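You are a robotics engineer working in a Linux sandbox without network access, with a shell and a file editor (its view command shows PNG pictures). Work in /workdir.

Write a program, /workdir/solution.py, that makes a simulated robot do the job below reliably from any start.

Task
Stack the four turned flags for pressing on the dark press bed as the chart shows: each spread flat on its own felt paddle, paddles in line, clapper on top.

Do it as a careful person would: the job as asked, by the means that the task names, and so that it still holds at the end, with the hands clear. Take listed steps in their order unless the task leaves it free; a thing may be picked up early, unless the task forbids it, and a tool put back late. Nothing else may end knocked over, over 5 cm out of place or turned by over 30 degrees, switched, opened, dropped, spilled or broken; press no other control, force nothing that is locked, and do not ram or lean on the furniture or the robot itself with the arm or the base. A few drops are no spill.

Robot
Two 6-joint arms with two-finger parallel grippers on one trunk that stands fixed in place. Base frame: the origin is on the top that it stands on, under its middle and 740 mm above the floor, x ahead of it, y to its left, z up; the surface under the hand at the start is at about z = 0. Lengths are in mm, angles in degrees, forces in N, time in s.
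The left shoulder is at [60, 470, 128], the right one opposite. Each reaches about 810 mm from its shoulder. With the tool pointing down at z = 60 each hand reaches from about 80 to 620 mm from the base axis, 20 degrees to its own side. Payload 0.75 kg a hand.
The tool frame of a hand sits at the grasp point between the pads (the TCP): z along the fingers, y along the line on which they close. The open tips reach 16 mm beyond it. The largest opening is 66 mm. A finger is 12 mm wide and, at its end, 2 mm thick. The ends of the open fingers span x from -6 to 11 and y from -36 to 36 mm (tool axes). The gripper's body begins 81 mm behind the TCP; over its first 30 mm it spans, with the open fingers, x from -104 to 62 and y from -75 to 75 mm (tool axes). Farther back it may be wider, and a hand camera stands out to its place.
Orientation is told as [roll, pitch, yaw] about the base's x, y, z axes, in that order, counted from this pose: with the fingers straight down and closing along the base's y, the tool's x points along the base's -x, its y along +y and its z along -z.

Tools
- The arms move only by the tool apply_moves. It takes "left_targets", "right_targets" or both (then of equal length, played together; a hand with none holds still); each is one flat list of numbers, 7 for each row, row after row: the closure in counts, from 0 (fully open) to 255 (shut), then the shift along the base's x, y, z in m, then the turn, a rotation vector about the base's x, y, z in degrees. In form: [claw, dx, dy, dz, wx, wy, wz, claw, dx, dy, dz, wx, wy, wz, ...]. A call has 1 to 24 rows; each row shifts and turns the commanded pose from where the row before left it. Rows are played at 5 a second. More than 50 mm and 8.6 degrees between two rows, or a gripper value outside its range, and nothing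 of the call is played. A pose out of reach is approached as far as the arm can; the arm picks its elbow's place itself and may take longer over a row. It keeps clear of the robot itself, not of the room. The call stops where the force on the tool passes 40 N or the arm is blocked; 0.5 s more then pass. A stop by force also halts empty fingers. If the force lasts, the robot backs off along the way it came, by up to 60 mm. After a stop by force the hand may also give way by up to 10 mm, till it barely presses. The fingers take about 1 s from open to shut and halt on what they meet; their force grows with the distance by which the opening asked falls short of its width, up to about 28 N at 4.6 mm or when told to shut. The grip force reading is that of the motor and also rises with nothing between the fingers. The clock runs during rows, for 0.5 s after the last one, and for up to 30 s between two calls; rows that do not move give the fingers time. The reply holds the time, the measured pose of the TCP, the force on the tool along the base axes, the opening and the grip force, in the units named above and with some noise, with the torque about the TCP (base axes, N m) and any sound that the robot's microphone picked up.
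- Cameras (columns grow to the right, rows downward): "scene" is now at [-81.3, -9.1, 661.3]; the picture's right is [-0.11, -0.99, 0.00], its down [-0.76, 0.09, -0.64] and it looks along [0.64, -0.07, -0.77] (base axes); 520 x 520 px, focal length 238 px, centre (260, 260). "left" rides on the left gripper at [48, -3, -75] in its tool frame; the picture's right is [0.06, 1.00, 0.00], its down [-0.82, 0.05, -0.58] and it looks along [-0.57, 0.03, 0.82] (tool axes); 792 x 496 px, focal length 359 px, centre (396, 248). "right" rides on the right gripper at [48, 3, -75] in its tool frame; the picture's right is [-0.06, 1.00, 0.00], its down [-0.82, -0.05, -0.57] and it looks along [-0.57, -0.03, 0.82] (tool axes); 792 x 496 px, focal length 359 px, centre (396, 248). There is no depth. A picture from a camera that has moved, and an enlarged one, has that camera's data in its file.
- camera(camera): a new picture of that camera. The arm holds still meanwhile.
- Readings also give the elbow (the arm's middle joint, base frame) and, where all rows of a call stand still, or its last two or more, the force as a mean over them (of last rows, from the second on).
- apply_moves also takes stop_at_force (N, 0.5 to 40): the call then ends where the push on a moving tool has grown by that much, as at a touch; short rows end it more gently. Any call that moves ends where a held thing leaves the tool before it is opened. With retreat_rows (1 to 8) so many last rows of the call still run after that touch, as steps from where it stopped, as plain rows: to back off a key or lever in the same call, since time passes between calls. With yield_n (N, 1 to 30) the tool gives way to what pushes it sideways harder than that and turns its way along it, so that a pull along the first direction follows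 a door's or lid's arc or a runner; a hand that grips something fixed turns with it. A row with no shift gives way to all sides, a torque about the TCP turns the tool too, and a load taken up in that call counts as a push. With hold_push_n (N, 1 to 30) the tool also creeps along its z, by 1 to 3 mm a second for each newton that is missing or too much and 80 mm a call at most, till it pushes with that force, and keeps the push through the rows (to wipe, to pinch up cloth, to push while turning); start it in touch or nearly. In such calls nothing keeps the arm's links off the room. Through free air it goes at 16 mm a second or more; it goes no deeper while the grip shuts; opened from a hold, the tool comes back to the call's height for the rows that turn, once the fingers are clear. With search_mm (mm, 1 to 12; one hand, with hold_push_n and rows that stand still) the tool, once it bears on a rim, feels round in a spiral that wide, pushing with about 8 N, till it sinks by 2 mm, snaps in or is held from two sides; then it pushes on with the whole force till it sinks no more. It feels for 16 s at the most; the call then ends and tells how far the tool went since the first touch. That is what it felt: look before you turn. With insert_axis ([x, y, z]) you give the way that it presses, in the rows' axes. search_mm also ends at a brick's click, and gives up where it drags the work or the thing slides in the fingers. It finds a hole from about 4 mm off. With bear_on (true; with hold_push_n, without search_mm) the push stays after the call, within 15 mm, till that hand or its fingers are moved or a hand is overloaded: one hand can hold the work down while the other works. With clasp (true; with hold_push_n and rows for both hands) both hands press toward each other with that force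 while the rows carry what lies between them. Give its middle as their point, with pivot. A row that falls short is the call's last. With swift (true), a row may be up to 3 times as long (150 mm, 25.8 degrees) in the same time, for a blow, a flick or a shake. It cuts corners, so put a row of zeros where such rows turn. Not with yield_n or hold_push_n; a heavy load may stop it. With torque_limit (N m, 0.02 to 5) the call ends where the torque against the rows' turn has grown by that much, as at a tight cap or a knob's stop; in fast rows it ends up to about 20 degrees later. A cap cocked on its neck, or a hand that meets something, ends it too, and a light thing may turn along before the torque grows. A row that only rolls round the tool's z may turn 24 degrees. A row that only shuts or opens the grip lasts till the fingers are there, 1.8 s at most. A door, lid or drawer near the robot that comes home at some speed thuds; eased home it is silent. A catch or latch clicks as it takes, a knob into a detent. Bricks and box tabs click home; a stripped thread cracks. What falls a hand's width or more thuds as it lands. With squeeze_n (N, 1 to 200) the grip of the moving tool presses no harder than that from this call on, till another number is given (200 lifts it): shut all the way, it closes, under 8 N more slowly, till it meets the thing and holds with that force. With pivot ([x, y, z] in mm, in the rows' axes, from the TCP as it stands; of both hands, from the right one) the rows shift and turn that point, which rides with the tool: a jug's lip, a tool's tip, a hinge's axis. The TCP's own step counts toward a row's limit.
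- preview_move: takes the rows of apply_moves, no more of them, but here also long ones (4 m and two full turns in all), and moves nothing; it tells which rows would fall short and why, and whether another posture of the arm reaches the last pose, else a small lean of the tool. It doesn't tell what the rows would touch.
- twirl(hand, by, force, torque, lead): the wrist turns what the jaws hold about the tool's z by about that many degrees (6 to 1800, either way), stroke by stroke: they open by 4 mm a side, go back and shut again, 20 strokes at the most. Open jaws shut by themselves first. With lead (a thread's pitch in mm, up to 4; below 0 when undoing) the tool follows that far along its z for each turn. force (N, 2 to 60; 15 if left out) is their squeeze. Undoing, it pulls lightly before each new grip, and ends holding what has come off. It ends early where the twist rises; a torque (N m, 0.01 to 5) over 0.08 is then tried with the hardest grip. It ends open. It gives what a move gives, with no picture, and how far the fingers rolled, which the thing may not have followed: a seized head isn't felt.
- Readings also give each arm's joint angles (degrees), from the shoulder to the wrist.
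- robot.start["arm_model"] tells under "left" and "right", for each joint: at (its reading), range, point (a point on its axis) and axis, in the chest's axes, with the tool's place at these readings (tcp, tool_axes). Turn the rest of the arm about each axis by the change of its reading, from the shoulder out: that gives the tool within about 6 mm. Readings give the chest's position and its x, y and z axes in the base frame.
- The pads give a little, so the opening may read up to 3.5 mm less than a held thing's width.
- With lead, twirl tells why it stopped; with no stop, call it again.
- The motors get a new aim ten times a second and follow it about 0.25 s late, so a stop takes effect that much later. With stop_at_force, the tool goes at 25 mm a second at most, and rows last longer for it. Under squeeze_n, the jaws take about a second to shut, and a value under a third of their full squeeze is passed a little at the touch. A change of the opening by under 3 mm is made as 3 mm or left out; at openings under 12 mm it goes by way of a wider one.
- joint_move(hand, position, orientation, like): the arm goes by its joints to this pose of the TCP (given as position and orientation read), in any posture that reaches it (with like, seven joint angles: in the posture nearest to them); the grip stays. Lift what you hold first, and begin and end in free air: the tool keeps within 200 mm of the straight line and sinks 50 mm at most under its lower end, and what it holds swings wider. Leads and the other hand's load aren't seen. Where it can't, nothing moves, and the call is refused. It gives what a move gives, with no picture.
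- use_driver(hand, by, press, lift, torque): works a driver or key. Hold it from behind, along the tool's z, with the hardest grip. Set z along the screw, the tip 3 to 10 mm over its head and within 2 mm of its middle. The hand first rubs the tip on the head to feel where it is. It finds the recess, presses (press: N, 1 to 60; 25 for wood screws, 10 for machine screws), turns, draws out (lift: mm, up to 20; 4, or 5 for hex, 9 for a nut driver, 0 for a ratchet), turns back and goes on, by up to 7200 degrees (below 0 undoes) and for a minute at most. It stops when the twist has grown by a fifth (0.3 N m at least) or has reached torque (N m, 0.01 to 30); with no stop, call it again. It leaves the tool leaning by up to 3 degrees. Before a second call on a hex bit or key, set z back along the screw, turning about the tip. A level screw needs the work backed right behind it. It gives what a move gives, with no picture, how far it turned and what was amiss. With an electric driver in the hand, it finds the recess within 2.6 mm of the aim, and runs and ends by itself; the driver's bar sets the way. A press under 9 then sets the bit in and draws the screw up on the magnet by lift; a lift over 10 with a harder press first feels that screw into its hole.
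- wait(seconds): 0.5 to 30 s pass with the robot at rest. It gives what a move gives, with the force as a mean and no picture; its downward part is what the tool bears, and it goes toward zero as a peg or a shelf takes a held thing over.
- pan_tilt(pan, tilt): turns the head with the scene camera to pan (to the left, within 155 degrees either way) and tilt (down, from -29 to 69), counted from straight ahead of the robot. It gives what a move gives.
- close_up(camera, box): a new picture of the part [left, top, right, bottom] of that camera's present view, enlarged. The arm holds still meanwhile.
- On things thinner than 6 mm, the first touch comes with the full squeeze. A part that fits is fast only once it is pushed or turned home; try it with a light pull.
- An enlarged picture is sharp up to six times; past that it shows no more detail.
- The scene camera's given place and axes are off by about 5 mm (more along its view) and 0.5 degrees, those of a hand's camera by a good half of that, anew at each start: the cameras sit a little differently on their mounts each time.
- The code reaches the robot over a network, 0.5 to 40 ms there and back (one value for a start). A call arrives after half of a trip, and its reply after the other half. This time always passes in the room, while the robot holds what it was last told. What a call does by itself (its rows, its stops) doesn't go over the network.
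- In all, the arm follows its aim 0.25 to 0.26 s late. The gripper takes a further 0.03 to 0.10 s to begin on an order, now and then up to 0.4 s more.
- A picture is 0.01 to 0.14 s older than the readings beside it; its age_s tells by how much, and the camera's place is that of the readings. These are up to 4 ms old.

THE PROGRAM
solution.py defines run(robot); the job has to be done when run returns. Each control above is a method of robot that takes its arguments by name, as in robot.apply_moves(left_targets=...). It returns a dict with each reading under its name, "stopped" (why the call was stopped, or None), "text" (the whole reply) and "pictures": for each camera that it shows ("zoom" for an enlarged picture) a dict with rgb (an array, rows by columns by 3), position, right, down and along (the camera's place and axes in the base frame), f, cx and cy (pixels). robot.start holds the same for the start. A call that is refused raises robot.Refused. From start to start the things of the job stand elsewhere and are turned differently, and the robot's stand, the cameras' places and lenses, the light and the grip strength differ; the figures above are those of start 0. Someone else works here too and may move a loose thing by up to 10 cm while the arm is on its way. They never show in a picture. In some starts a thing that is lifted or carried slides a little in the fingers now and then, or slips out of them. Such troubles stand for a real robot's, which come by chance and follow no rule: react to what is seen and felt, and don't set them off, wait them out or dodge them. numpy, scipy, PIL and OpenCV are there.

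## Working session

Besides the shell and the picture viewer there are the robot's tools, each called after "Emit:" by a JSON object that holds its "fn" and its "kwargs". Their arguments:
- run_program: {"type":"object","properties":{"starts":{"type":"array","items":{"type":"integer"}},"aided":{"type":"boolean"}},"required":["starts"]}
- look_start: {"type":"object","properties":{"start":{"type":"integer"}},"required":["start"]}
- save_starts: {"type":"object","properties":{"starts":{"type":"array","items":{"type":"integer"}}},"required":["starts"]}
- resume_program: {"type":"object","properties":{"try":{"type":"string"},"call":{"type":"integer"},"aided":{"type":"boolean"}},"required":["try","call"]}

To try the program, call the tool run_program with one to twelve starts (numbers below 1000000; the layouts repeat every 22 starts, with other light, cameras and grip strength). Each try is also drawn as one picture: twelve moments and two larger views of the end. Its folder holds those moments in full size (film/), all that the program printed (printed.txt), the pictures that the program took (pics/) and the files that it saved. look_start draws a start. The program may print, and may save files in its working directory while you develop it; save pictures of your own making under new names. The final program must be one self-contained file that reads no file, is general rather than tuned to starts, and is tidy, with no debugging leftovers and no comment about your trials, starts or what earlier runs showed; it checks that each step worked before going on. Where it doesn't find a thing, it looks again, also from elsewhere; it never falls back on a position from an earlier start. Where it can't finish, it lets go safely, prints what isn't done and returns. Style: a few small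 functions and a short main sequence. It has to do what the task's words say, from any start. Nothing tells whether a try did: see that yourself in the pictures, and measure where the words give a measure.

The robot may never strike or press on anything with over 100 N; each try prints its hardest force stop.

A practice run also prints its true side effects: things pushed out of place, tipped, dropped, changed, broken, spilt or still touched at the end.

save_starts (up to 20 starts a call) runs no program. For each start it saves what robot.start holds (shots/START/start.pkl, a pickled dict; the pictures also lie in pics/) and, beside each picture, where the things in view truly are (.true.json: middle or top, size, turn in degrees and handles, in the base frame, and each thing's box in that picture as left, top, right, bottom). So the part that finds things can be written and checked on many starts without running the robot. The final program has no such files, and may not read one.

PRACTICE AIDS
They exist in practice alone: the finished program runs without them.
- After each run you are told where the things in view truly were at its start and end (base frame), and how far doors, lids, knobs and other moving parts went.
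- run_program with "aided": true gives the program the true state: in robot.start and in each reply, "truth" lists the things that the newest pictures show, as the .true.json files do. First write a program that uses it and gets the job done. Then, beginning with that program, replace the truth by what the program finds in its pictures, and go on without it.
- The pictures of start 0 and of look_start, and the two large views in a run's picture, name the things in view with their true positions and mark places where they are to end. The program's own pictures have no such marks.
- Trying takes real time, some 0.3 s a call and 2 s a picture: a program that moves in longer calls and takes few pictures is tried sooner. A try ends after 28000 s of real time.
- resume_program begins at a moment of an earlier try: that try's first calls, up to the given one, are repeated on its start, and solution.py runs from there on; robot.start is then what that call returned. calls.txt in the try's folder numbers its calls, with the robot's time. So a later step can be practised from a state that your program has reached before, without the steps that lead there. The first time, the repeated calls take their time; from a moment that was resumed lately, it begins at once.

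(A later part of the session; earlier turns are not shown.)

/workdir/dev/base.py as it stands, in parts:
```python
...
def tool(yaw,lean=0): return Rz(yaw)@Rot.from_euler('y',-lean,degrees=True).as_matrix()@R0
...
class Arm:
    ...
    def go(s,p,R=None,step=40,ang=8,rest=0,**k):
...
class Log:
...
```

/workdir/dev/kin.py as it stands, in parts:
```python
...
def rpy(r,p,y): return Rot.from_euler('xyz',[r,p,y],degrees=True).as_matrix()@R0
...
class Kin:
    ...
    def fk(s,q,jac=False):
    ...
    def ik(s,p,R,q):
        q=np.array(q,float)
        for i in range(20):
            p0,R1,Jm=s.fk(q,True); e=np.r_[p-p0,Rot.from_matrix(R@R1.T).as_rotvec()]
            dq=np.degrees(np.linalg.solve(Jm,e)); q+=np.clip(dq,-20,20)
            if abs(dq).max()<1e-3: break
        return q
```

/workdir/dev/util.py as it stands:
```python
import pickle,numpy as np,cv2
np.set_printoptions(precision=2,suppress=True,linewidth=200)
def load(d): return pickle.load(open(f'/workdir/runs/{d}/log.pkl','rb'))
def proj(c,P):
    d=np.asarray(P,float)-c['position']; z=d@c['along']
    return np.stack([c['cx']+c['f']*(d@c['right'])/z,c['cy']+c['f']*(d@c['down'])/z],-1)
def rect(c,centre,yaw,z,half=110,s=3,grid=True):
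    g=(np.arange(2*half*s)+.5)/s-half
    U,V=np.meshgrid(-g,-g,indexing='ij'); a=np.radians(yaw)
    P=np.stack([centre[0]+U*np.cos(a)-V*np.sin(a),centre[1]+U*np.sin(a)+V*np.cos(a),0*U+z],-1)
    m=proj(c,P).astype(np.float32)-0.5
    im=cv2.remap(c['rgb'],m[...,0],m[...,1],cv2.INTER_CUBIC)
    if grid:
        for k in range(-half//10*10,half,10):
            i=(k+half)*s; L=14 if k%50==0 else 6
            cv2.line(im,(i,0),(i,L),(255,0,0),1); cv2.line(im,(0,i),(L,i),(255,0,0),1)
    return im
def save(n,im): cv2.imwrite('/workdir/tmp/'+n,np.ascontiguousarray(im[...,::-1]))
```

View /workdir/tmp/a.png

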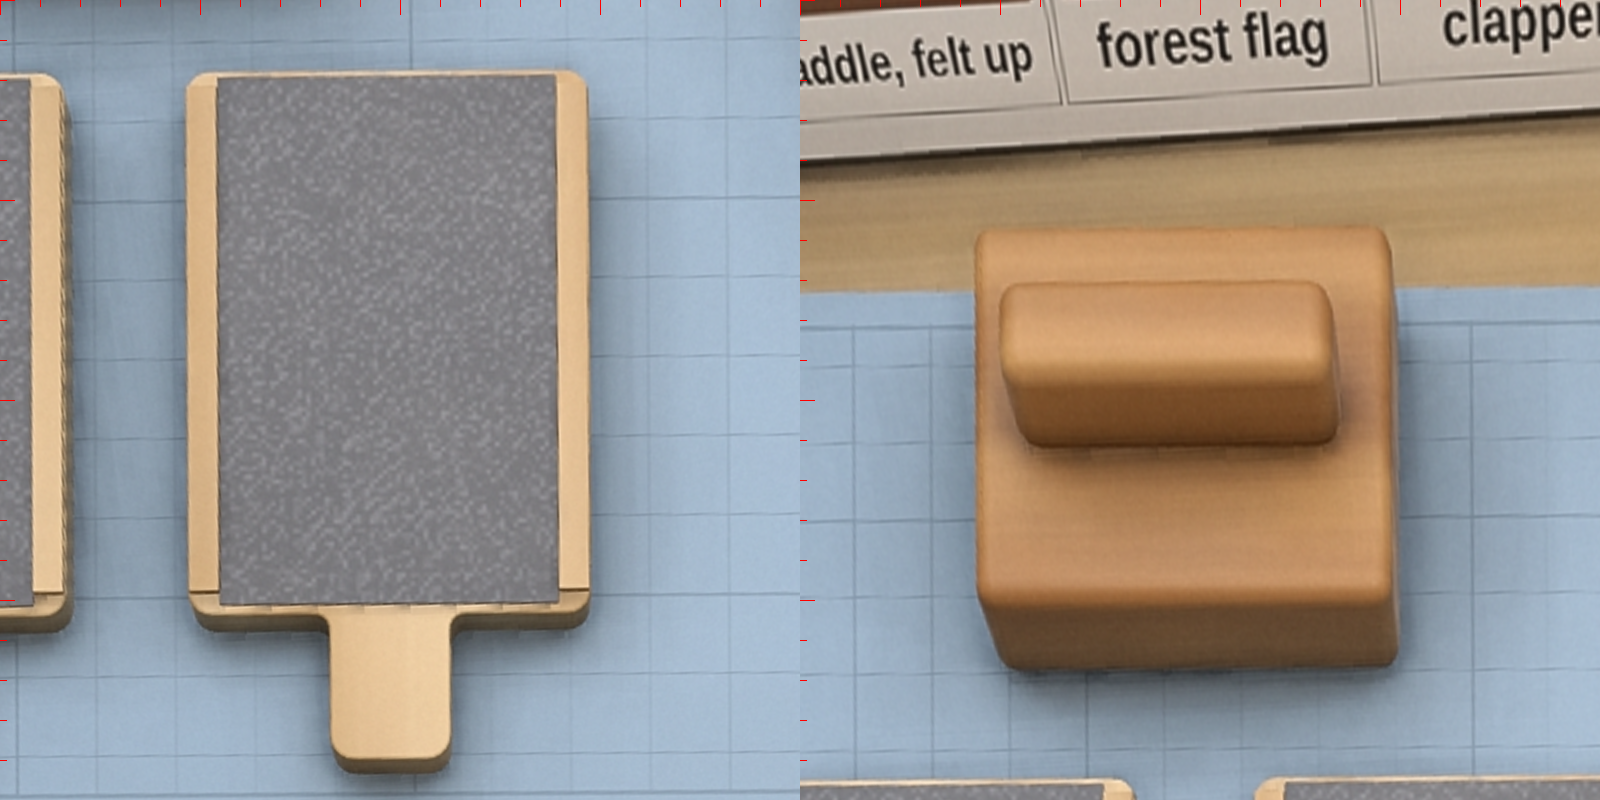

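```bash
cd /workdir; cat > dev/vis0.py <<'E'
import numpy as np, cv2
from scipy.spatial.transform import Rotation as Rot
from scipy.ndimage import map_coordinates
from kin import rpy
def Rz(a): return Rot.from_euler('z',a,degrees=True).as_matrix()
def rv(v): return Rot.from_rotvec(v,degrees=True).as_matrix()
class View:
    def __init__(s,pic):
        s.rgb=pic['rgb']; s.pos=np.array(pic['position']); s.rot=Rot.from_matrix(np.array([pic['right'],pic['down'],pic['along']]).T).as_matrix()
        s.f=pic['f']; s.c=np.array([pic['cx'],pic['cy']])-0.5
        l=np.log(cv2.GaussianBlur(s.rgb.astype(np.float32),(0,0),1.0)+12)
        s.feat=np.dstack([l[...,0]-l[...,2],l[...,0]-l[...,1],l.mean(2)])
        dark=(cv2.blur(s.rgb,(5,5)).max(2)<85).astype(np.uint8)
        n,lab=cv2.connectedComponents(dark); 
        fing=np.isin(lab,[i for i in set(lab[-1]) if i>0]) if s.rgb.shape[1]>600 else np.zeros_like(dark,bool)
        s.free=cv2.dilate(fing.astype(np.uint8),np.ones((11,11)))==0
        s.free[:3]=s.free[-3:]=False; s.free[:,:3]=s.free[:,-3:]=False
    def project(s,P):
        d=(P-s.pos)@s.rot; return s.c+s.f*d[...,:2]/np.maximum(d[...,2:],1)
    def at(s,img,uv):
        sh=uv.shape[:-1]; m=uv.reshape(-1,sh[-1],2).astype(np.float32)
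        o=cv2.remap(img,m[...,0],m[...,1],cv2.INTER_LINEAR,borderMode=cv2.BORDER_CONSTANT); return o.reshape(*sh,*img.shape[2:])
def seg(a,b,zs,w,step=3):
    a=np.array(a,float); b=np.array(b,float); L=np.linalg.norm(b-a); t=(b-a)/L; n=max(2,int(L/step))
    P=a+np.linspace(0,L,n)[:,None]*t
    return np.c_[P,np.tile([t[1],-t[0],*zs,*w],(n,1))]
def box(x0,x1,y0,y1,zs,w,m=5,sides='fblr',step=3):
    S={'f':((x1,y0+m),(x1,y1-m)),'l':((x1-m,y1),(x0+m,y1)),'b':((x0,y1-m),(x0,y0+m)),'r':((x0+m,y0),(x1-m,y0))}
    return np.vstack([seg(*S[k],zs,w,step) for k in sides])
# rows: x,y,nx,ny,z if camera outside,z if camera inside,weights (inside minus outside)
PADDLE=np.vstack([box(-66,66,-42.5,42.5,(13,10.7),(-1,0,-.3),sides='lr'),box(-66,66,-42.5,42.5,(10.7,10.7),(-1,0,-.3),sides='fb'),
   box(-67.5,67.5,-50,50,(0,13),(1,0,.3),m=8,sides='lr'),box(-103.5,-67.5,-15,15,(0,10),(1,0,.3),m=6,sides='lrb',step=2)])
BED=box(-94.5,94.5,-94.5,94.5,(1.5,22.5),(0,2,-.2),m=8)
BOARD=box(-160,160,-380,380,(12,12),(-1,0,0),step=6)
def tri(w): return np.vstack([seg(a,b,(1,1),w)[2:-2] for a,b in [((33.3,-38),(33.3,38)),((33.3,38),(-66.7,0)),((-66.7,0),(33.3,-38))]])
FLAG={'star':tri((-1,0,.5)),'holly':tri((0,1,-.3)),'deer':tri((-.5,-1.5,-.7)),'forest':tri((-.5,-1.5,-.7))}
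def place(model,p,R,eye):
    P=np.c_[model[:,:2],np.zeros(len(model))]@R.T+p; N=np.c_[model[:,2:4],np.zeros(len(model))]@R.T
    z=np.where(((eye-P)*N).sum(1)>0,model[:,4],model[:,5])
    return P+z[:,None]*R[:,2],N,model[:,6:9]
def search(v,P,N,W,reach):
    uv=v.project(P); t=v.project(P+np.cross([0,0,1],N))-uv; n=t[:,::-1]*[1,-1]; n/=np.linalg.norm(n,axis=1)[:,None]+1e-9
    n*=np.sign(((v.project(P+N)-uv)*n).sum(1))[:,None]
    k=np.arange(-reach-2,reach+3); line=uv[:,None]+k[:,None]*n[:,None]
    f=(v.at(v.feat,line)*W[:,None]).sum(2); ok=v.at(v.free.astype(np.float32),line)>.99
    g=np.where(ok[:,:-4]&ok[:,4:],f[:,:-4]+f[:,1:-3]-f[:,3:-1]-f[:,4:],0)/2
    i=np.clip(g.argmax(1),1,g.shape[1]-2); r=np.arange(len(g)); a,b,c=g[r,i-1],g[r,i],g[r,i+1]
    off=i-reach+np.clip(.5*(a-c)/np.minimum(a-2*b+c,-1e-6),-.5,.5)
    good=(b>.06)&(b>=a)&(b>=c)&(a!=0)&(c!=0)
    return uv+off[:,None]*n,n,good,ok[:,reach+2]
def fit(v,P,N,W,tcp,x0=np.zeros(6),reaches=(24,16,10,6,4,3,3)):
    pos,rot=v.pos.copy(),v.rot.copy(); x=x0.copy()
    def setp(x):
        R=rv(x[3:]); v.pos=tcp+x[:3]+R@(pos-tcp); v.rot=R@rot
    pr=np.array([.1,.1,.1,.2,.2,.2])
    for reach in reaches:
        setp(x); q,n,good,vis=search(v,P,N,W,reach)
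        def res(x): setp(x); return ((v.project(P[good])-q[good])*n[good]).sum(1)
        for it in range(4):
            r=res(x); Jm=np.stack([(res(x+d)-r)/.01 for d in np.eye(6)*.01],1)
            w=1/(1+(r/(reach/4))**2); H=Jm.T@(Jm*w[:,None])*.2+np.diag(pr**2)
            x=x-np.linalg.solve(H,Jm.T@(w*r)*.2+pr**2*x)
    r=res(x); return x,(abs(r)<1.5).sum(),vis.sum(),np.sqrt(np.diag(np.linalg.inv(H)))
def truth_models(T,eye):
    out=[]
    for t in T:
        c=np.array(t['centre'],float)
        if 'paddle' in t['name']: R=Rz(t['yaw']+90); out.append(place(PADDLE,np.r_[c[:2],12]+R[:,0]*18,R,eye))
        elif 'bed' in t['name']: out.append(place(BED,np.r_[c[:2],12],Rz(t['yaw']),eye))
        elif 'board' in t['name']: out.append(place(BOARD,np.r_[c[:2],0],Rz(t['yaw']+90),eye))
        elif 'flag' in t['name']:
            C=np.array(t['own_corners'][:3]); m=C.mean(0); d=m-C[2]; out.append(place(FLAG[t['name'].split()[1]],np.r_[m[:2],0],Rz(np.degrees(np.arctan2(d[1],d[0]))),eye))
    return [np.vstack(a) for a in zip(*out)]
E
cat > tmp/c1.py <<'E'
import sys; sys.path.insert(0,'dev')
from util import *
from vis0 import *
import copy
out={}
for run in sys.argv[1:]:
    log=load(run); T=[t for t in log[0][2]['truth'] if 'board' not in t['name']]; ims=[]; last={'left':np.zeros(6),'right':np.zeros(6)}; out[run]=[]
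    for n,k,r in log:
        if n=='apply_moves': st=r
        if n!='camera': continue
        h=k['camera']; v=View(r['pictures'][h]); tcp=np.array(st[h+'_position']); R=rpy(*st[h+'_orientation'])
        P,N,W=truth_models(T,v.pos); best=None
        for x0 in [np.zeros(6),last[h],np.r_[0,0,0,0,0,5.],np.r_[0,0,0,0,0,-5.]]:
            u=copy.copy(v); x,inl,vis,sd=fit(u,P,N,W,tcp,x0)
            if best is None or inl>best[1]: best=(x,inl,vis,sd,u)
        x,inl,vis,sd,u=best; last[h]=x
        print(h[0],tcp.round(),'yaw %4.0f'%st[h+'_orientation'][2],'dp',x[:3].round(1),'w',x[3:].round(1),'tool',(R.T@x[3:]).round(1),inl,vis,'sd %.1f'%sd[3:].max())
        out[run].append((h,np.array(st[h+'_joint angles']),tcp,R,x,inl,vis,sd))
        im=v.rgb.copy()
        for p in u.project(P):
            if abs(p).max()<2000: cv2.circle(im,tuple(int(round(a)) for a in p),2,(0,255,0),-1)
        ims.append(cv2.resize(im,None,fx=.5,fy=.5,interpolation=cv2.INTER_AREA))
    save(f'fit{run}.png',np.vstack([np.hstack(ims[i:i+4]) for i in range(0,16,4)]))
pickle.dump(out,open('tmp/err.pkl','wb'))
E
python3 tmp/c1.py 007_start17 007_start9 007_start8
```

```text
r [ 300. -480.  219.] yaw   -0 dp [ 2.6 -2.8  1. ] w [1.4 0.4 3.9] tool [-1.3  0.5 -3.9] 203 246 sd 0.7
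r [ 414. -444.  160.] yaw   -0 dp [ 3.7  0.2 -0.9] w [0.4 0.9 3. ] tool [-0.3  0.9 -3. ] 134 146 sd 1.3
r [ 399. -442.  153.] yaw   90 dp [-1.1  3.7  3.3] w [0.5 0.4 3.4] tool [-0.4 -0.3 -3.4] 507 627 sd 0.2
r [ 329. -442.  157.] yaw  170 dp [-4.9  2.1  1.4] w [0.6 0.5 3.5] tool [ 0.4 -0.5 -3.6] 144 168 sd 0.5
r [ 328. -441.  158.] yaw  -70 dp [ 0.7 -1.3  0.3] w [-0.2  0.9  3.1] tool [ 0.9  0.1 -3.1] 161 194 sd 0.5
r [ 297. -255.  219.] yaw   -0 dp [ 1.8 -0.2 -0.4] w [0.2 0.4 3.3] tool [-0.2  0.4 -3.3] 345 378 sd 0.3
r [ 247. -204.  147.] yaw   -0 dp [-3.2 -2.4  1. ] w [ 0.4 -0.3  3.7] tool [-0.4 -0.3 -3.7] 286 329 sd 0.1
r [ 326. -222.  220.] yaw   90 dp [-0.5  2.3  1.8] w [0.3 1.  3.6] tool [-1.  -0.3 -3.6] 805 1023 sd 0.2
r [ 328. -223.  221.] yaw  179 dp [-4.5  0.5 -0.2] w [0.1 1.4 3.9] tool [ 0.1 -1.4 -3.9] 343 417 sd 0.4
r [ 329. -221.  197.] yaw  -30 dp [ 2.  -3.3  1.5] w [0.5 0.9 3.6] tool [ 0.   1.  -3.6] 263 326 sd 0.3
r [229. -43. 160.] yaw   -0 dp [-0.3 -2.9 -0.1] w [ 0.5 -0.1  3.4] tool [-0.5 -0.1 -3.4] 299 348 sd 0.4
r [229. -42. 104.] yaw   -0 dp [-0.  -2.6 -0.3] w [ 0.6 -0.4  3.3] tool [-0.7 -0.4 -3.2] 220 245 sd 0.3
r [257.  -3. 158.] yaw   90 dp [-0.6  2.   1.4] w [-0.   1.1  3.6] tool [-1.   0.1 -3.6] 780 904 sd 0.2
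r [295.  -2. 158.] yaw  180 dp [-4.4  0.5  1.6] w [-0.6  1.2  3.5] tool [-0.7 -1.1 -3.6] 340 388 sd 0.3
r [345.   4. 142.] yaw   60 dp [1.4 0.4 1.5] w [0.2 0.9 3.7] tool [-0.7  0.3 -3.8] 365 403 sd 0.2
r [344.   4. 164.] yaw  150 dp [-7.3 -0.2 -0.3] w [0.1 0.8 3.5] tool [-0.4 -0.7 -3.5] 433 511 sd 0.3
r [111. -46.  77.] yaw   79 dp [1.5 3.8 0.1] w [-1.4  0.3  2.6] tool [-0.6  0.1 -2.9] 741 910 sd 0.1
l [259. 380. 182.] yaw    0 dp [-4.7 -6.1 -0.2] w [-2.2 -0.9  1.9] tool [ 2.2 -0.9 -1.9] 377 481 sd 0.3
l [257. 380. 182.] yaw   80 dp [-1.1 -6.3  0.9] w [-2.3 -0.   1.5] tool [ 0.4  2.3 -1.4] 221 241 sd 1.0
l [258. 380. 182.] yaw  -90 dp [-2.8 -1.5  1.3] w [-2.3  0.1  1.3] tool [ 0.  -2.3 -1.3] 754 932 sd 0.2
l [257. 204. 160.] yaw   -0 dp [-7.1 -3.  -0.5] w [-2.6  0.2  1.5] tool [ 2.6  0.2 -1.5] 391 562 sd 0.2
l [298.  62. 158.] yaw  -90 dp [-3.6  0.4  1.7] w [-2.4  1.7  1.2] tool [ 1.7 -2.4 -1.2] 662 850 sd 0.2
l [228.   2. 158.] yaw   -0 dp [-6.8 -0.7  3.8] w [-2.8  1.2  1.1] tool [ 2.8  1.2 -1.1] 406 453 sd 0.3
r [ 298. -482.  221.] yaw    0 dp [3.4 0.9 8.4] w [ 4.   1.1 -2.4] tool [-4.   1.1  2.3] 220 286 sd 0.6
r [ 412. -441.  158.] yaw    0 dp [7.3 4.6 4.5] w [ 2.3  3.3 -3.5] tool [-2.3  3.3  3.5] 134 152 sd 1.1
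r [ 400. -440.  153.] yaw   90 dp [3.9 1.3 7.5] w [ 2.6  0.8 -3. ] tool [-0.8 -2.7  3. ] 608 883 sd 0.2
r [ 332. -440.  157.] yaw  170 dp [ 9.3 13.   6.1] w [ 0.3  2.4 -2.3] tool [-0.1 -2.5  2.3] 168 209 sd 0.6
r [ 327. -440.  157.] yaw  -70 dp [-2.6  4.6  7.7] w [ 3.8  0.1 -2.9] tool [-1.2  3.6  2.9] 189 240 sd 0.5
r [ 299. -250.  220.] yaw   -0 dp [-5.8  0.   6.4] w [ 3.1  2.  -2.8] tool [-3.   2.   2.8] 385 517 sd 0.3
r [ 250. -200.  142.] yaw   -0 dp [-9.   0.9  7.1] w [ 2.3  1.8 -3.5] tool [-2.2  1.8  3.6] 340 433 sd 0.1
r [ 327. -220.  220.] yaw   90 dp [-1.1 -2.   9.2] w [ 2.3  2.3 -2.4] tool [-2.3 -2.3  2.4] 719 1102 sd 0.2
r [ 328. -222.  220.] yaw  180 dp [-0.7  3.   6.8] w [ 2.3  2.1 -2.3] tool [ 2.3 -2.2  2.2] 438 626 sd 0.2
r [ 327. -221.  198.] yaw  -30 dp [-3.9  0.5  9.1] w [ 3.4  2.6 -2.9] tool [-1.6  4.   2.9] 259 308 sd 0.3
r [226. -41. 160.] yaw   -0 dp [-8.9 -1.8  6.3] w [ 2.1  2.  -2.7] tool [-2.   2.   2.7] 397 565 sd 0.3
r [226. -41. 105.] yaw    0 dp [-6.2 -0.6  8.6] w [ 1.5  2.9 -3.3] tool [-1.5  2.9  3.3] 346 438 sd 0.2
r [258.  -2. 157.] yaw   90 dp [-2.4 -1.8  8.6] w [ 1.2  2.9 -2.4] tool [-2.9 -1.2  2.4] 568 803 sd 0.2
r [295.  -2. 157.] yaw  180 dp [-3.3  0.2  7.2] w [ 1.8  2.3 -2.4] tool [ 1.9 -2.4  2.3] 384 468 sd 0.3
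r [345.   6. 145.] yaw   60 dp [ 0.9 -3.3  6.3] w [ 2.   3.2 -1.8] tool [-3.8 -0.1  1.6] 303 417 sd 0.3
r [344.   6. 158.] yaw  149 dp [ 2.1 -0.5  8. ] w [ 1.3  3.1 -1.5] tool [-0.4 -3.4  1.5] 352 511 sd 0.3
r [112. -43.  78.] yaw   79 dp [-4.4 -7.6  2.9] w [ 0.9  3.6 -3.7] tool [-2.8  1.9  3.9] 620 827 sd 0.2
l [258. 381. 183.] yaw   -0 dp [-4.6 -1.  -1.5] w [-1.6  1.4  1. ] tool [ 1.6  1.4 -0.9] 380 443 sd 0.3
l [258. 380. 183.] yaw   80 dp [-3.1 -3.4 -0.6] w [-1.   1.4  0.7] tool [-1.2  1.3 -0.7] 198 218 sd 1.0
l [260. 381. 182.] yaw  -90 dp [-3.6  1.3 -0.1] w [-1.6  1.9  1.1] tool [ 1.9 -1.6 -1.1] 846 970 sd 0.2
l [260. 205. 161.] yaw   -0 dp [-2.5  4.6 -1. ] w [-0.5  2.3  1.2] tool [ 0.5  2.3 -1.2] 445 569 sd 0.3
l [300.  63. 159.] yaw  -90 dp [1.9 7.  2. ] w [-0.2  2.9  0.8] tool [ 2.9 -0.2 -0.8] 630 824 sd 0.2
l [231.   1. 158.] yaw   -0 dp [-1.5  6.5 -0.2] w [0.1 1.2 0.8] tool [-0.1  1.2 -0.8] 368 489 sd 0.2
r [ 300. -481.  220.] yaw   -0 dp [4.2 6.  0.4] w [ 2.1  0.7 -5. ] tool [-2.2  0.7  5. ] 263 323 sd 0.6
r [ 414. -442.  162.] yaw   -0 dp [ 0.6  3.9 -2.2] w [ 2.2  0.6 -5.2] tool [-2.2  0.6  5.2] 138 144 sd 0.8
r [ 402. -440.  154.] yaw   90 dp [-1.3  1.8 -1.6] w [ 2.1 -0.7 -5.6] tool [ 0.7 -2.3  5.6] 519 768 sd 0.2
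r [ 329. -440.  159.] yaw  170 dp [ 1.9  4.5 -1.1] w [ 2.  -0.5 -5.3] tool [2.2 0.  5.2] 146 203 sd 0.6
r [ 328. -440.  159.] yaw  -70 dp [-3.9  4.8 -0.5] w [ 3.1 -0.9 -5. ] tool [-1.9  2.7  4.9] 169 218 sd 0.5
r [ 298. -253.  222.] yaw   -1 dp [-4.4  4.9 -3.4] w [ 2.   1.  -5.1] tool [-2.   1.   5.1] 337 444 sd 0.3
r [ 250. -202.  145.] yaw   -0 dp [-11.6   3.2  -4.1] w [ 1.4 -0.  -5. ] tool [-1.4 -0.   5. ] 258 347 sd 0.1
r [ 328. -222.  220.] yaw   90 dp [-4.2 -0.8  0. ] w [ 1.8  1.  -4.9] tool [-0.9 -1.8  4.9] 698 1021 sd 0.2
r [ 328. -222.  221.] yaw  179 dp [-0.7  3.  -3.4] w [ 1.8  1.3 -4.6] tool [ 1.9 -1.3  4.5] 396 574 sd 0.2
r [ 330. -221.  198.] yaw  -30 dp [-2.4  3.9 -0.3] w [ 2.4  1.6 -4.9] tool [-1.3  2.6  4.9] 259 303 sd 0.3
r [230. -42. 160.] yaw   -0 dp [-7.8  1.1 -3.4] w [ 1.5  1.1 -4.9] tool [-1.4  1.1  4.9] 395 528 sd 0.2
r [230. -41. 105.] yaw   -0 dp [-6.  -0.1 -3.8] w [ 1.6  1.3 -5.2] tool [-1.5  1.3  5.2] 257 365 sd 0.2
r [257.  -2. 158.] yaw   90 dp [-3.7 -0.3 -2.9] w [ 1.   1.4 -4.7] tool [-1.4 -1.   4.7] 584 771 sd 0.2
r [296.  -2. 160.] yaw  180 dp [-0.6  2.4 -2.2] w [ 0.9  1.4 -4.4] tool [ 1.  -1.5  4.4] 349 455 sd 0.3
r [346.   4. 143.] yaw   60 dp [-1.7  0.4 -0.6] w [ 1.2  1.4 -4.1] tool [-1.9 -0.4  4. ] 231 370 sd 0.3
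r [344.   5. 164.] yaw  150 dp [ 4.6  3.2 -2. ] w [ 0.6  2.4 -3.8] tool [-0.7 -2.4  3.8] 367 497 sd 0.4
r [111. -45.  78.] yaw   78 dp [-3.4 -6.1 -8.6] w [ 1.8  2.3 -5. ] tool [-1.5  1.4  5.4] 580 765 sd 0.1
l [258. 381. 188.] yaw    0 dp [ 2.7 -0.5 -0.1] w [-0.4 -1.2 -4.1] tool [ 0.3 -1.2  4.1] 210 297 sd 0.4
l [259. 382. 187.] yaw   80 dp [ 3.6 -6.5 -0.9] w [ 0.8 -0.3 -4.5] tool [ 0.2 -0.8  4.5] 164 192 sd 1.0
l [256. 383. 187.] yaw  -90 dp [ 2.9 -1.4  2.9] w [ 0.4 -1.4 -4.4] tool [-1.4  0.6  4.4] 712 914 sd 0.2
l [257. 205. 166.] yaw   -0 dp [-1.6 -6.2  0.4] w [-0.6 -1.4 -4.1] tool [ 0.6 -1.3  4.1] 355 457 sd 0.3
l [298.  65. 164.] yaw  -90 dp [-2.2 -6.7  1.5] w [-0.8 -1.3 -3.8] tool [-1.3 -0.7  3.8] 697 840 sd 0.2
l [229.   4. 164.] yaw   -0 dp [-5.4 -5.2  0.1] w [-1.8 -1.6 -3.9] tool [ 1.8 -1.5  3.9] 425 500 sd 0.3
```

View /workdir/tmp/fit007_start17.png

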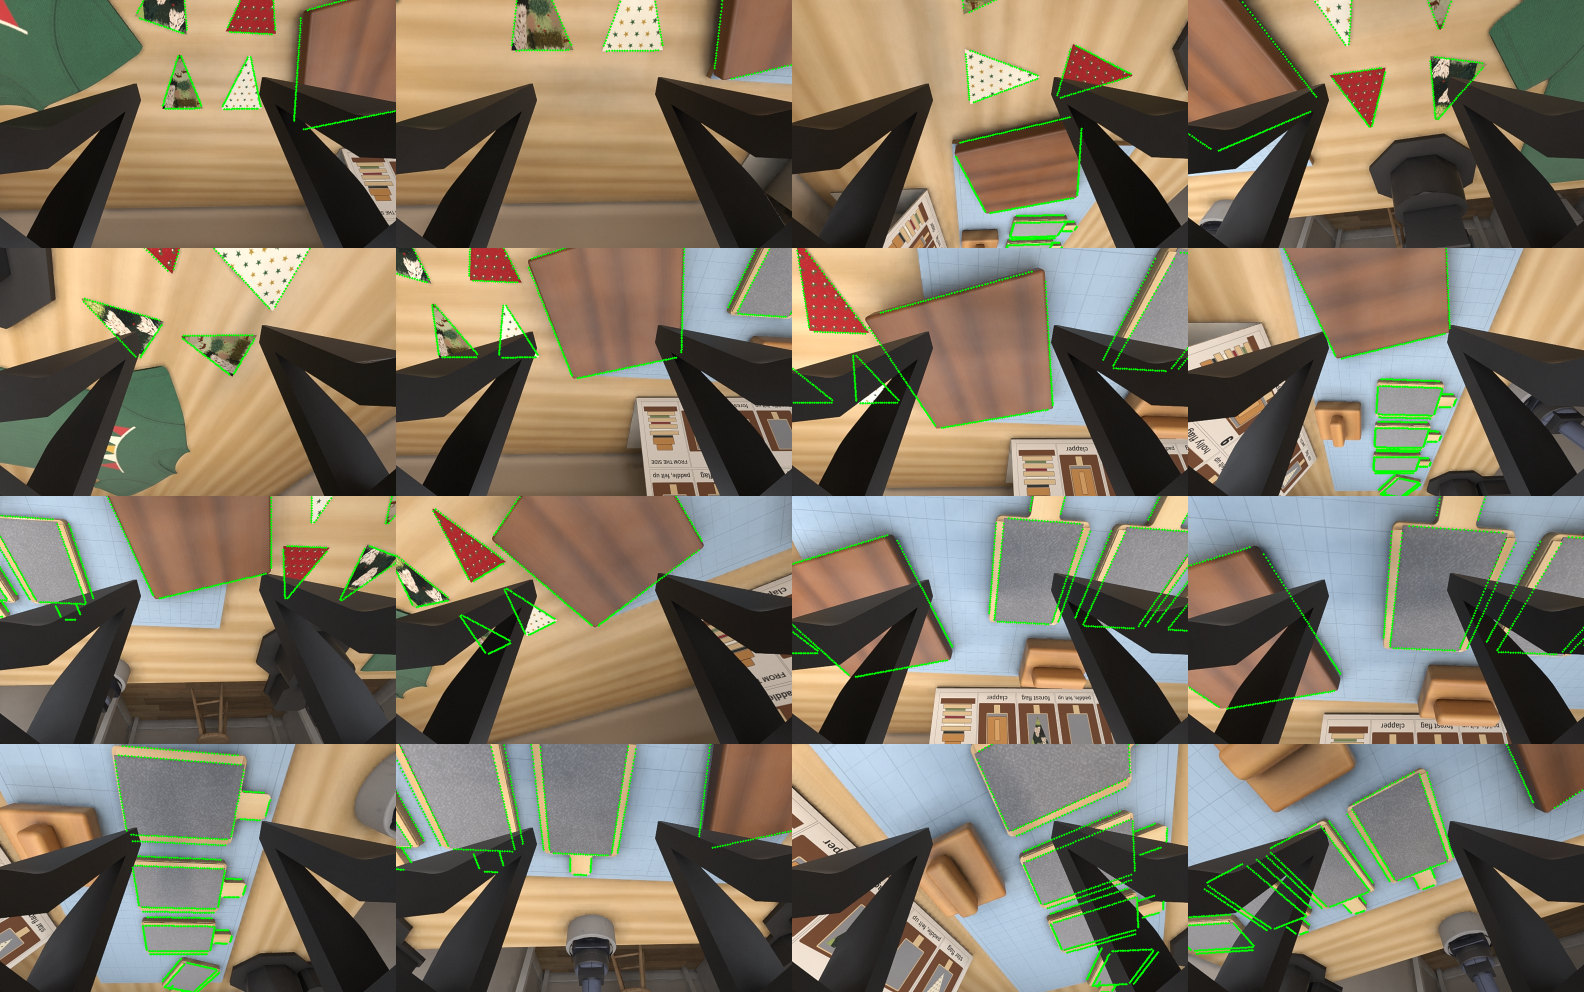

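```bash
cd /workdir; sed -i 's/return x,(abs(r)<1.5).sum(),vis.sum(),np.sqrt(np.diag(np.linalg.inv(H)))/v.H=H-np.diag(pr**2); return x,(abs(r)<1.5).sum(),vis.sum(),np.sqrt(np.diag(np.linalg.inv(H)))/' dev/vis0.py; sed -i 's/x,inl,vis,sd))$/x,inl,vis,u.H))/' tmp/c1.py; python3 tmp/c1.py 007_start17 007_start9 007_start8 >/dev/null; cat > tmp/c2.py <<'E'
import sys; sys.path.insert(0,'dev')
from util import *
from kin import *
out=pickle.load(open('tmp/err.pkl','rb'))
for run,D in out.items():
    st=load(run)[0][2]
    for side in ['right','left']:
        K=Kin(st,side); A=[];B=[];rows=[]
        for h,q,tcp,R,x,inl,vis,H in D:
            if h!=side: continue
            p,_,Jm=K.fk(q[J],True); M=np.zeros((6,12)); M[:3,:6]=Jm[:3]*np.pi/180; M[3:,:6]=Jm[3:]; M[:3,6:9]=R; M[3:,9:]=R
            C=np.linalg.inv(H+1e-4*np.eye(6))*4+np.diag([.7,.7,.7,.2,.2,.2])**2
            L=np.linalg.cholesky(np.linalg.inv(C)).T; A.append(L@M); B.append(L@x); rows.append((M,x,tcp))
        A.append(np.diag(1/np.array([2,2,2,3,3,4,3,3,3,.4,.4,.4]))); B.append(np.zeros(12))
        th=np.linalg.lstsq(np.vstack(A),np.concatenate(B),rcond=None)[0]
        res=np.array([x-M@th for M,x,_ in rows])
        print(run,side,'joints',th[:6],'mount',th[6:],'\n   rms',np.sqrt((res**2).mean(0)))
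        if side=='right' and '9' in run: print(res.round(1))
E
python3 tmp/c2.py
```

```text
007_start17 right joints [ 0.03 -0.12 -0.36  0.43  0.85 -3.46] mount [-2.86 -1.2   2.1  -0.28 -0.29 -0.04] 
   rms [1.77 1.21 1.12 0.34 0.45 0.22]
007_start17 left joints [-0.19 -0.74  0.57  1.81 -0.92  0.96] mount [ 2.96  0.12  0.8   0.53 -0.46 -0.01] 
   rms [0.87 1.05 1.45 0.4  0.39 0.22]
007_start9 right joints [-0.84 -0.37 -0.02  2.97  0.14  1.63] mount [ 2.85 -1.6  -4.74 -0.37 -0.09  0.02] 
   rms [4.11 2.32 1.34 0.72 1.15 0.28]
[[ 6.9 -4.3  2.   0.6  1.6  0.2]
 [11.1  1.4 -2.6 -1.   3.4 -0.3]
 [ 3.1 -0.7  0.5 -0.3  0.5  0.2]
 [ 7.3  5.9 -0.3 -2.2  2.2  0.9]
 [ 1.2 -3.5  1.2  0.9  0.4  0.3]
 [ 1.6 -1.8 -0.4  0.3  0.2 -0.2]
 [-1.7  0.1  0.3  0.1 -0.3 -0.1]
 [ 1.4 -2.1  1.9 -0.2  0.1  0.2]
 [ 0.4 -1.6 -0.4  0.4  0.2  0.3]
 [ 3.5 -2.6  2.1  0.8  1.  -0.1]
 [-2.5 -0.9 -1.3  0.4 -0.6  0. ]
 [-0.1  0.1  1.  -0.1  0.4 -0. ]
 [-1.2  0.5  0.5 -0.2 -0.1  0. ]
 [-3.7 -2.1 -1.   0.7 -0.2 -0.1]
 [ 2.6 -0.6 -2.3  0.1  0.7 -0.1]
 [ 0.3 -0.7 -0.4 -0.   0.6 -0. ]
 [-1.9  0.1  0.3 -0.1  0.5 -0. ]]
007_start9 left joints [-1.21 -0.2  -0.18  1.91  1.26 -0.48] mount [ 1.74  0.25  2.33  0.24 -0.17  0.  ] 
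   rms [1.38 1.07 0.89 0.12 0.42 0.14]
007_start8 right joints [-0.53 -0.    0.73  2.19 -1.06  4.19] mount [ 2.75 -0.02 -1.43 -0.11 -0.07  0.04] 
   rms [2.54 1.07 1.51 0.36 0.68 0.21]
007_start8 left joints [ 0.98 -0.09  0.23 -0.63 -1.44 -3.01] mount [ 0.42  0.64 -1.35  0.15  0.09  0.03] 
   rms [0.73 1.67 1.33 0.49 0.6  0.24]
```

```bash
cd /workdir; cat > dev/e4.py <<'E'
def run(robot):
    robot=Log(robot); A=Arm(robot,'right'); K=Kin(robot.start,'right'); rec=[]; rng=np.random.default_rng(0)
    for p in ([330,-250,120],[230,-40,120]):
        A.last=robot.joint_move(hand='right',position=p,orientation=[0,0,0]); A.cp=np.array(p,float); A.cR=tool(0)
        q0=K.ik(A.cp,A.cR,np.array(A.last['right_joint angles'])[J]); sg=np.array([1,1,-1,1,1,1])
        seq=[q0+sg*x for x in np.r_[np.arange(0,3,.3),np.arange(3,-3,-.3),np.arange(-3,0.1,.3)]]
        seq+=[q0+rng.uniform(-2,2,6) for i in range(25)]
        for i,q in enumerate(seq):
            pp,R=K.fk(q); A.go(pp,R,step=45)
            rec.append((q,K.ik(A.p,A.R,q),A.F,A.last['right_ft_torque'],A.last['time_s'],0))
            if i%10==9:
                A.last=robot.wait(seconds=2); rec.append((q,K.ik(A.p,A.R,q),A.F,A.last['right_ft_torque'],A.last['time_s'],1))
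    pickle.dump(rec,open('rec.pkl','wb'))
E
cat dev/base.py dev/kin.py dev/e4.py > solution.py
cat > tmp/t1.py <<'E'
import sys; sys.path.insert(0,'dev')
from util import *
from kin import *
ims=[]
for i in range(20):
    s=pickle.load(open(f'shots/{i}/start.pkl','rb'))
    for h in ['right']:
        c=s['pictures'][h]; R=rpy(*s[h+'_orientation']); p=np.array(s[h+'_position'])
        if i<8: print(i,h,R.T@(c['position']-p),R.T@c['along'],R.T@c['right'],c['f'],c['cx'],c['cy'],c['rgb'].shape,s[h+'_finger_gap'])
        if i<12: ims.append(cv2.resize(c['rgb'][140:260,230:570],None,fx=1.5,fy=1.5))
save('a.png',np.vstack([np.hstack(ims[i:i+3]) for i in range(0,12,3)]))
E
python3 tmp/t1.py
```

```text
0 right [ 46.45   2.73 -75.6 ] [-0.57 -0.04  0.82] [-0.06  1.    0.  ] 359.4 396.0 248.0 (496, 792, 3) 66.0
1 right [ 46.49   3.09 -75.47] [-0.58 -0.03  0.82] [-0.06  1.   -0.  ] 359.4 396.0 248.0 (496, 792, 3) 66.0
2 right [ 46.46   2.62 -75.51] [-0.58 -0.04  0.82] [-0.06  1.   -0.  ] 359.4 396.0 248.0 (496, 792, 3) 66.0
3 right [ 46.89   1.35 -75.46] [-0.57 -0.03  0.82] [-0.06  1.    0.  ] 359.4 396.0 248.0 (496, 792, 3) 66.0
4 right [ 48.05   3.72 -75.4 ] [-0.57 -0.03  0.82] [-0.06  1.   -0.  ] 359.4 396.0 248.0 (496, 792, 3) 66.0
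5 right [ 46.76   4.04 -75.41] [-0.57 -0.04  0.82] [-0.06  1.    0.  ] 359.4 396.0 248.0 (496, 792, 3) 66.1
6 right [ 48.05   1.54 -74.69] [-0.58 -0.03  0.82] [-0.06  1.   -0.  ] 359.4 396.0 248.0 (496, 792, 3) 66.1
7 right [ 47.48   3.9  -75.37] [-0.57 -0.04  0.82] [-0.06  1.    0.  ] 359.4 396.0 248.0 (496, 792, 3) 66.0
```

Emit:
{"fn": "run_program", "kwargs": {"starts": [8,9]}}

```text
start 8: the program crashed; ended at 64 s after 74 calls; force stops 0; side effects: none; picture: runs/008_start8/film.png
truly, at the start (base frame, mm): felt paddle middle [283.0, -28.0, 19.0], turned -91.0 degrees; felt paddle middle [285.0, 102.0, 19.0], turned -91.0 degrees; felt paddle middle [285.0, 256.0, 19.0], turned 100.0 degrees; felt paddle middle [217.0, 442.0, 19.0], turned 166.0 degrees; turned deer flag middle [394.0, -505.0, 1.0], its own corners [[420.0, -543.0, 1.0], [420.0, -467.0, 1.0], [320.0, -505.0, 1.0], [320.0, -505.0, 1.0]], 100% lying open; turned holly flag middle [267.0, -396.0, 1.0], its own corners [[291.0, -435.0, 1.0], [294.0, -360.0, 1.0], [193.0, -393.0, 0.0], [193.0, -393.0, 0.0]], 100% lying open; turned star flag middle [395.0, -394.0, 1.0], its own corners [[422.0, -432.0, 1.0], [420.0, -356.0, 1.0], [322.0, -394.0, 0.0], [322.0, -394.0, 0.0]], 100% lying open; turned forest flag middle [259.0, -521.0, 1.0], its own corners [[272.0, -565.0, 1.0], [295.0, -493.0, 1.0], [189.0, -500.0, 0.0], [189.0, -500.0, 0.0]], 100% lying open; wooden clapper middle [449.0, 34.0, 40.0], turned -1.0 degrees; dark press bed middle [325.0, -221.0, 24.0], turned -11.0 degrees; blue project board middle [345.0, 66.0, 6.0], turned -91.0 degrees; pressing chart middle [625.0, 50.0, 133.0], turned -90.0 degrees
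truly, at the end (base frame, mm): felt paddle middle [283.0, -28.0, 19.0], turned -91.0 degrees; felt paddle middle [285.0, 102.0, 19.0], turned -91.0 degrees; felt paddle middle [285.0, 256.0, 19.0], turned 100.0 degrees; felt paddle middle [217.0, 442.0, 19.0], turned 166.0 degrees; turned deer flag middle [394.0, -505.0, 1.0], its own corners [[420.0, -543.0, 1.0], [420.0, -467.0, 1.0], [320.0, -505.0, 1.0], [320.0, -505.0, 1.0]], 100% lying open; turned holly flag middle [267.0, -396.0, 1.0], its own corners [[291.0, -435.0, 1.0], [294.0, -360.0, 1.0], [193.0, -393.0, 0.0], [193.0, -393.0, 0.0]], 100% lying open; turned star flag middle [395.0, -394.0, 1.0], its own corners [[422.0, -432.0, 1.0], [420.0, -356.0, 1.0], [322.0, -394.0, 0.0], [322.0, -394.0, 0.0]], 100% lying open; turned forest flag middle [259.0, -521.0, 1.0], its own corners [[272.0, -565.0, 1.0], [295.0, -493.0, 1.0], [189.0, -500.0, 0.0], [189.0, -500.0, 0.0]], 100% lying open; wooden clapper middle [449.0, 34.0, 40.0], turned -1.0 degrees; dark press bed middle [325.0, -221.0, 24.0], turned -11.0 degrees; blue project board middle [345.0, 66.0, 6.0], turned -91.0 degrees; pressing chart middle [625.0, 50.0, 133.0], turned -90.0 degrees
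Traceback (most recent call last):
  File "solution.py", line 85, in run
    A.last=robot.joint_move(hand='right',position=p,orientation=[0,0,0]); A.cp=np.array(p,float); A.cR=tool(0)
           ~~~~~~~~~~~~~~~~^^^^^^^^^^^^^^^^^^^^^^^^^^^^^^^^^^^^^^^^^^^^^
  File "solution.py", line 53, in f
    r=getattr(s.r,n)(**k); s.log.append((n,k,r)); return r
Refused: it found no way there; nothing moved

start 9: the program ran to its end; ended at 130 s after 146 calls; force stops 0; side effects: none; picture: runs/008_start9/film.png
truly, at the start (base frame, mm): felt paddle middle [288.0, -34.0, 19.0], turned -90.0 degrees; felt paddle middle [287.0, 96.0, 19.0], turned -90.0 degrees; felt paddle middle [286.0, 226.0, 19.0], turned -90.0 degrees; felt paddle middle [277.0, 405.0, 19.0], turned -150.0 degrees; turned deer flag middle [394.0, -505.0, 1.0], its own corners [[420.0, -543.0, 1.0], [420.0, -467.0, 1.0], [320.0, -505.0, 1.0], [320.0, -505.0, 1.0]], 100% lying open; turned holly flag middle [267.0, -396.0, 1.0], its own corners [[291.0, -435.0, 1.0], [294.0, -360.0, 1.0], [193.0, -393.0, 0.0], [193.0, -393.0, 0.0]], 100% lying open; turned star flag middle [395.0, -394.0, 1.0], its own corners [[422.0, -432.0, 1.0], [420.0, -356.0, 1.0], [322.0, -394.0, 0.0], [322.0, -394.0, 0.0]], 100% lying open; turned forest flag middle [259.0, -521.0, 1.0], its own corners [[272.0, -565.0, 1.0], [295.0, -493.0, 1.0], [189.0, -500.0, 0.0], [189.0, -500.0, 0.0]], 100% lying open; wooden clapper middle [452.0, 32.0, 40.0], turned 0.0 degrees; dark press bed middle [321.0, -222.0, 24.0], turned 11.0 degrees
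truly, at the end (base frame, mm): felt paddle middle [288.0, -34.0, 19.0], turned -90.0 degrees; felt paddle middle [287.0, 96.0, 19.0], turned -90.0 degrees; felt paddle middle [286.0, 226.0, 19.0], turned -90.0 degrees; felt paddle middle [277.0, 405.0, 19.0], turned -150.0 degrees; turned deer flag middle [394.0, -505.0, 1.0], its own corners [[420.0, -543.0, 1.0], [420.0, -467.0, 1.0], [320.0, -505.0, 1.0], [320.0, -505.0, 1.0]], 100% lying open; turned holly flag middle [267.0, -396.0, 1.0], its own corners [[291.0, -435.0, 1.0], [294.0, -360.0, 1.0], [193.0, -393.0, 0.0], [193.0, -393.0, 0.0]], 100% lying open; turned star flag middle [395.0, -394.0, 1.0], its own corners [[422.0, -432.0, 1.0], [420.0, -356.0, 1.0], [322.0, -394.0, 0.0], [322.0, -394.0, 0.0]], 100% lying open; turned forest flag middle [259.0, -521.0, 1.0], its own corners [[272.0, -565.0, 1.0], [295.0, -493.0, 1.0], [189.0, -500.0, 0.0], [189.0, -500.0, 0.0]], 100% lying open; wooden clapper middle [452.0, 32.0, 40.0], turned 0.0 degrees; dark press bed middle [321.0, -222.0, 24.0], turned 11.0 degrees; blue project board middle [347.0, 61.0, 6.0], turned -90.0 degrees; pressing chart middle [625.0, 50.0, 133.0], turned -90.0 degrees
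```

View /workdir/tmp/a.png

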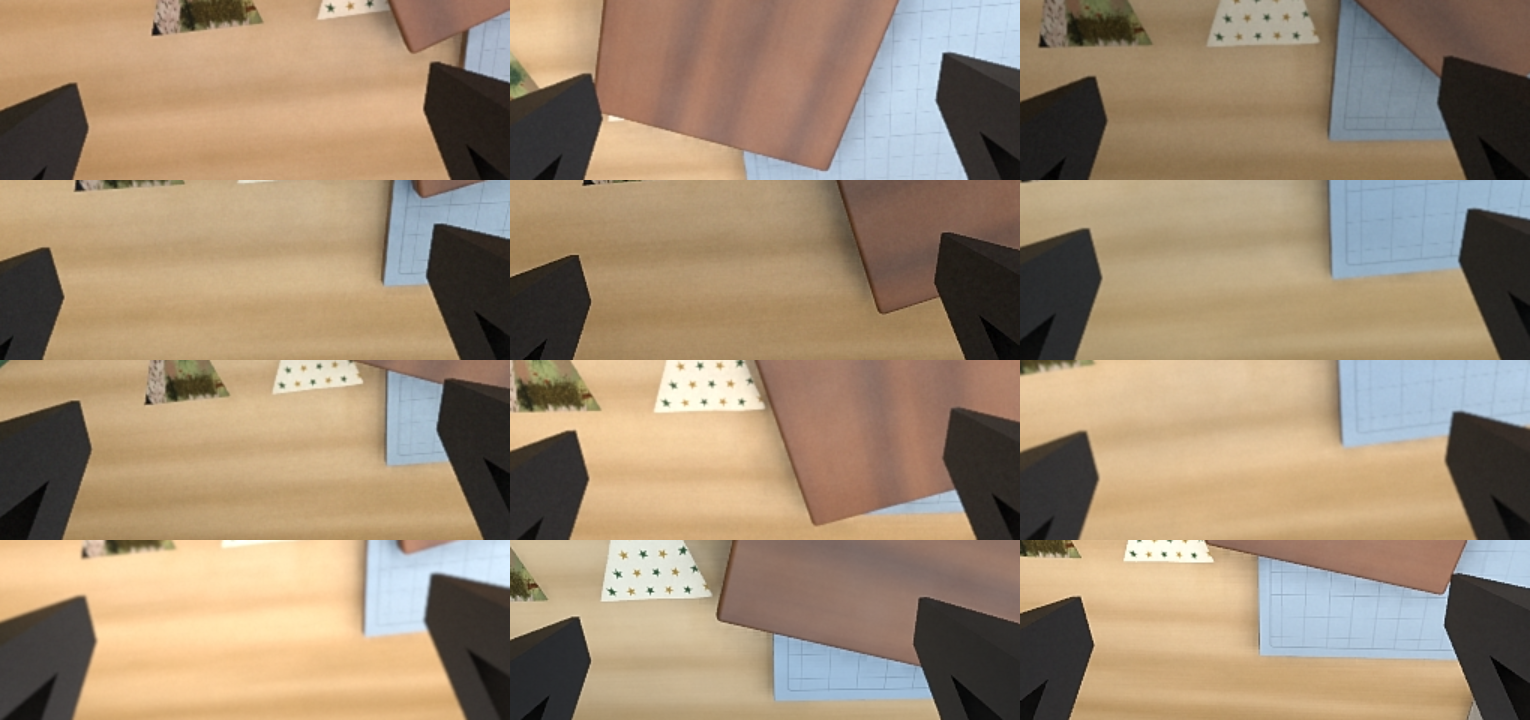

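```bash
cd /workdir; python3 -c "import matplotlib; print(matplotlib.__version__)"; cat > tmp/f1.py <<'E'
import sys; sys.path.insert(0,'dev')
from util import *
rec=pickle.load(open('runs/008_start9/rec.pkl','rb'))
Q=np.array([r[0] for r in rec]); M=np.array([r[1] for r in rec])
W=1500;H=170; im=np.full((H*6,W,3),255,np.uint8); n=len(Q)//2
for j in range(6):
    for k in range(2):
        q=Q[k*n:(k+1)*n,j]; m=M[k*n:(k+1)*n,j]; x=(np.arange(n)+k*n)*W/len(Q)
        for y,c in ((q-q[0],(255,0,0)),(m-q[0],(0,0,255)),((m-q)*2,(0,160,0))):
            cv2.polylines(im,[np.c_[x,H*j+H/2-y*22].astype(np.int32)],False,c,1,cv2.LINE_AA)
    for g in (-2,0,2): cv2.line(im,(0,int(H*j+H/2+g*22)),(W,int(H*j+H/2+g*22)),(200,200,200),1)
save('a.png',im)
E
python3 tmp/f1.py
```

```text
Traceback (most recent call last):
  File "<string>", line 1, in <module>
    import matplotlib; print(matplotlib.__version__)
    ^^^^^^^^^^^^^^^^^
ModuleNotFoundError: No module named 'matplotlib'
```

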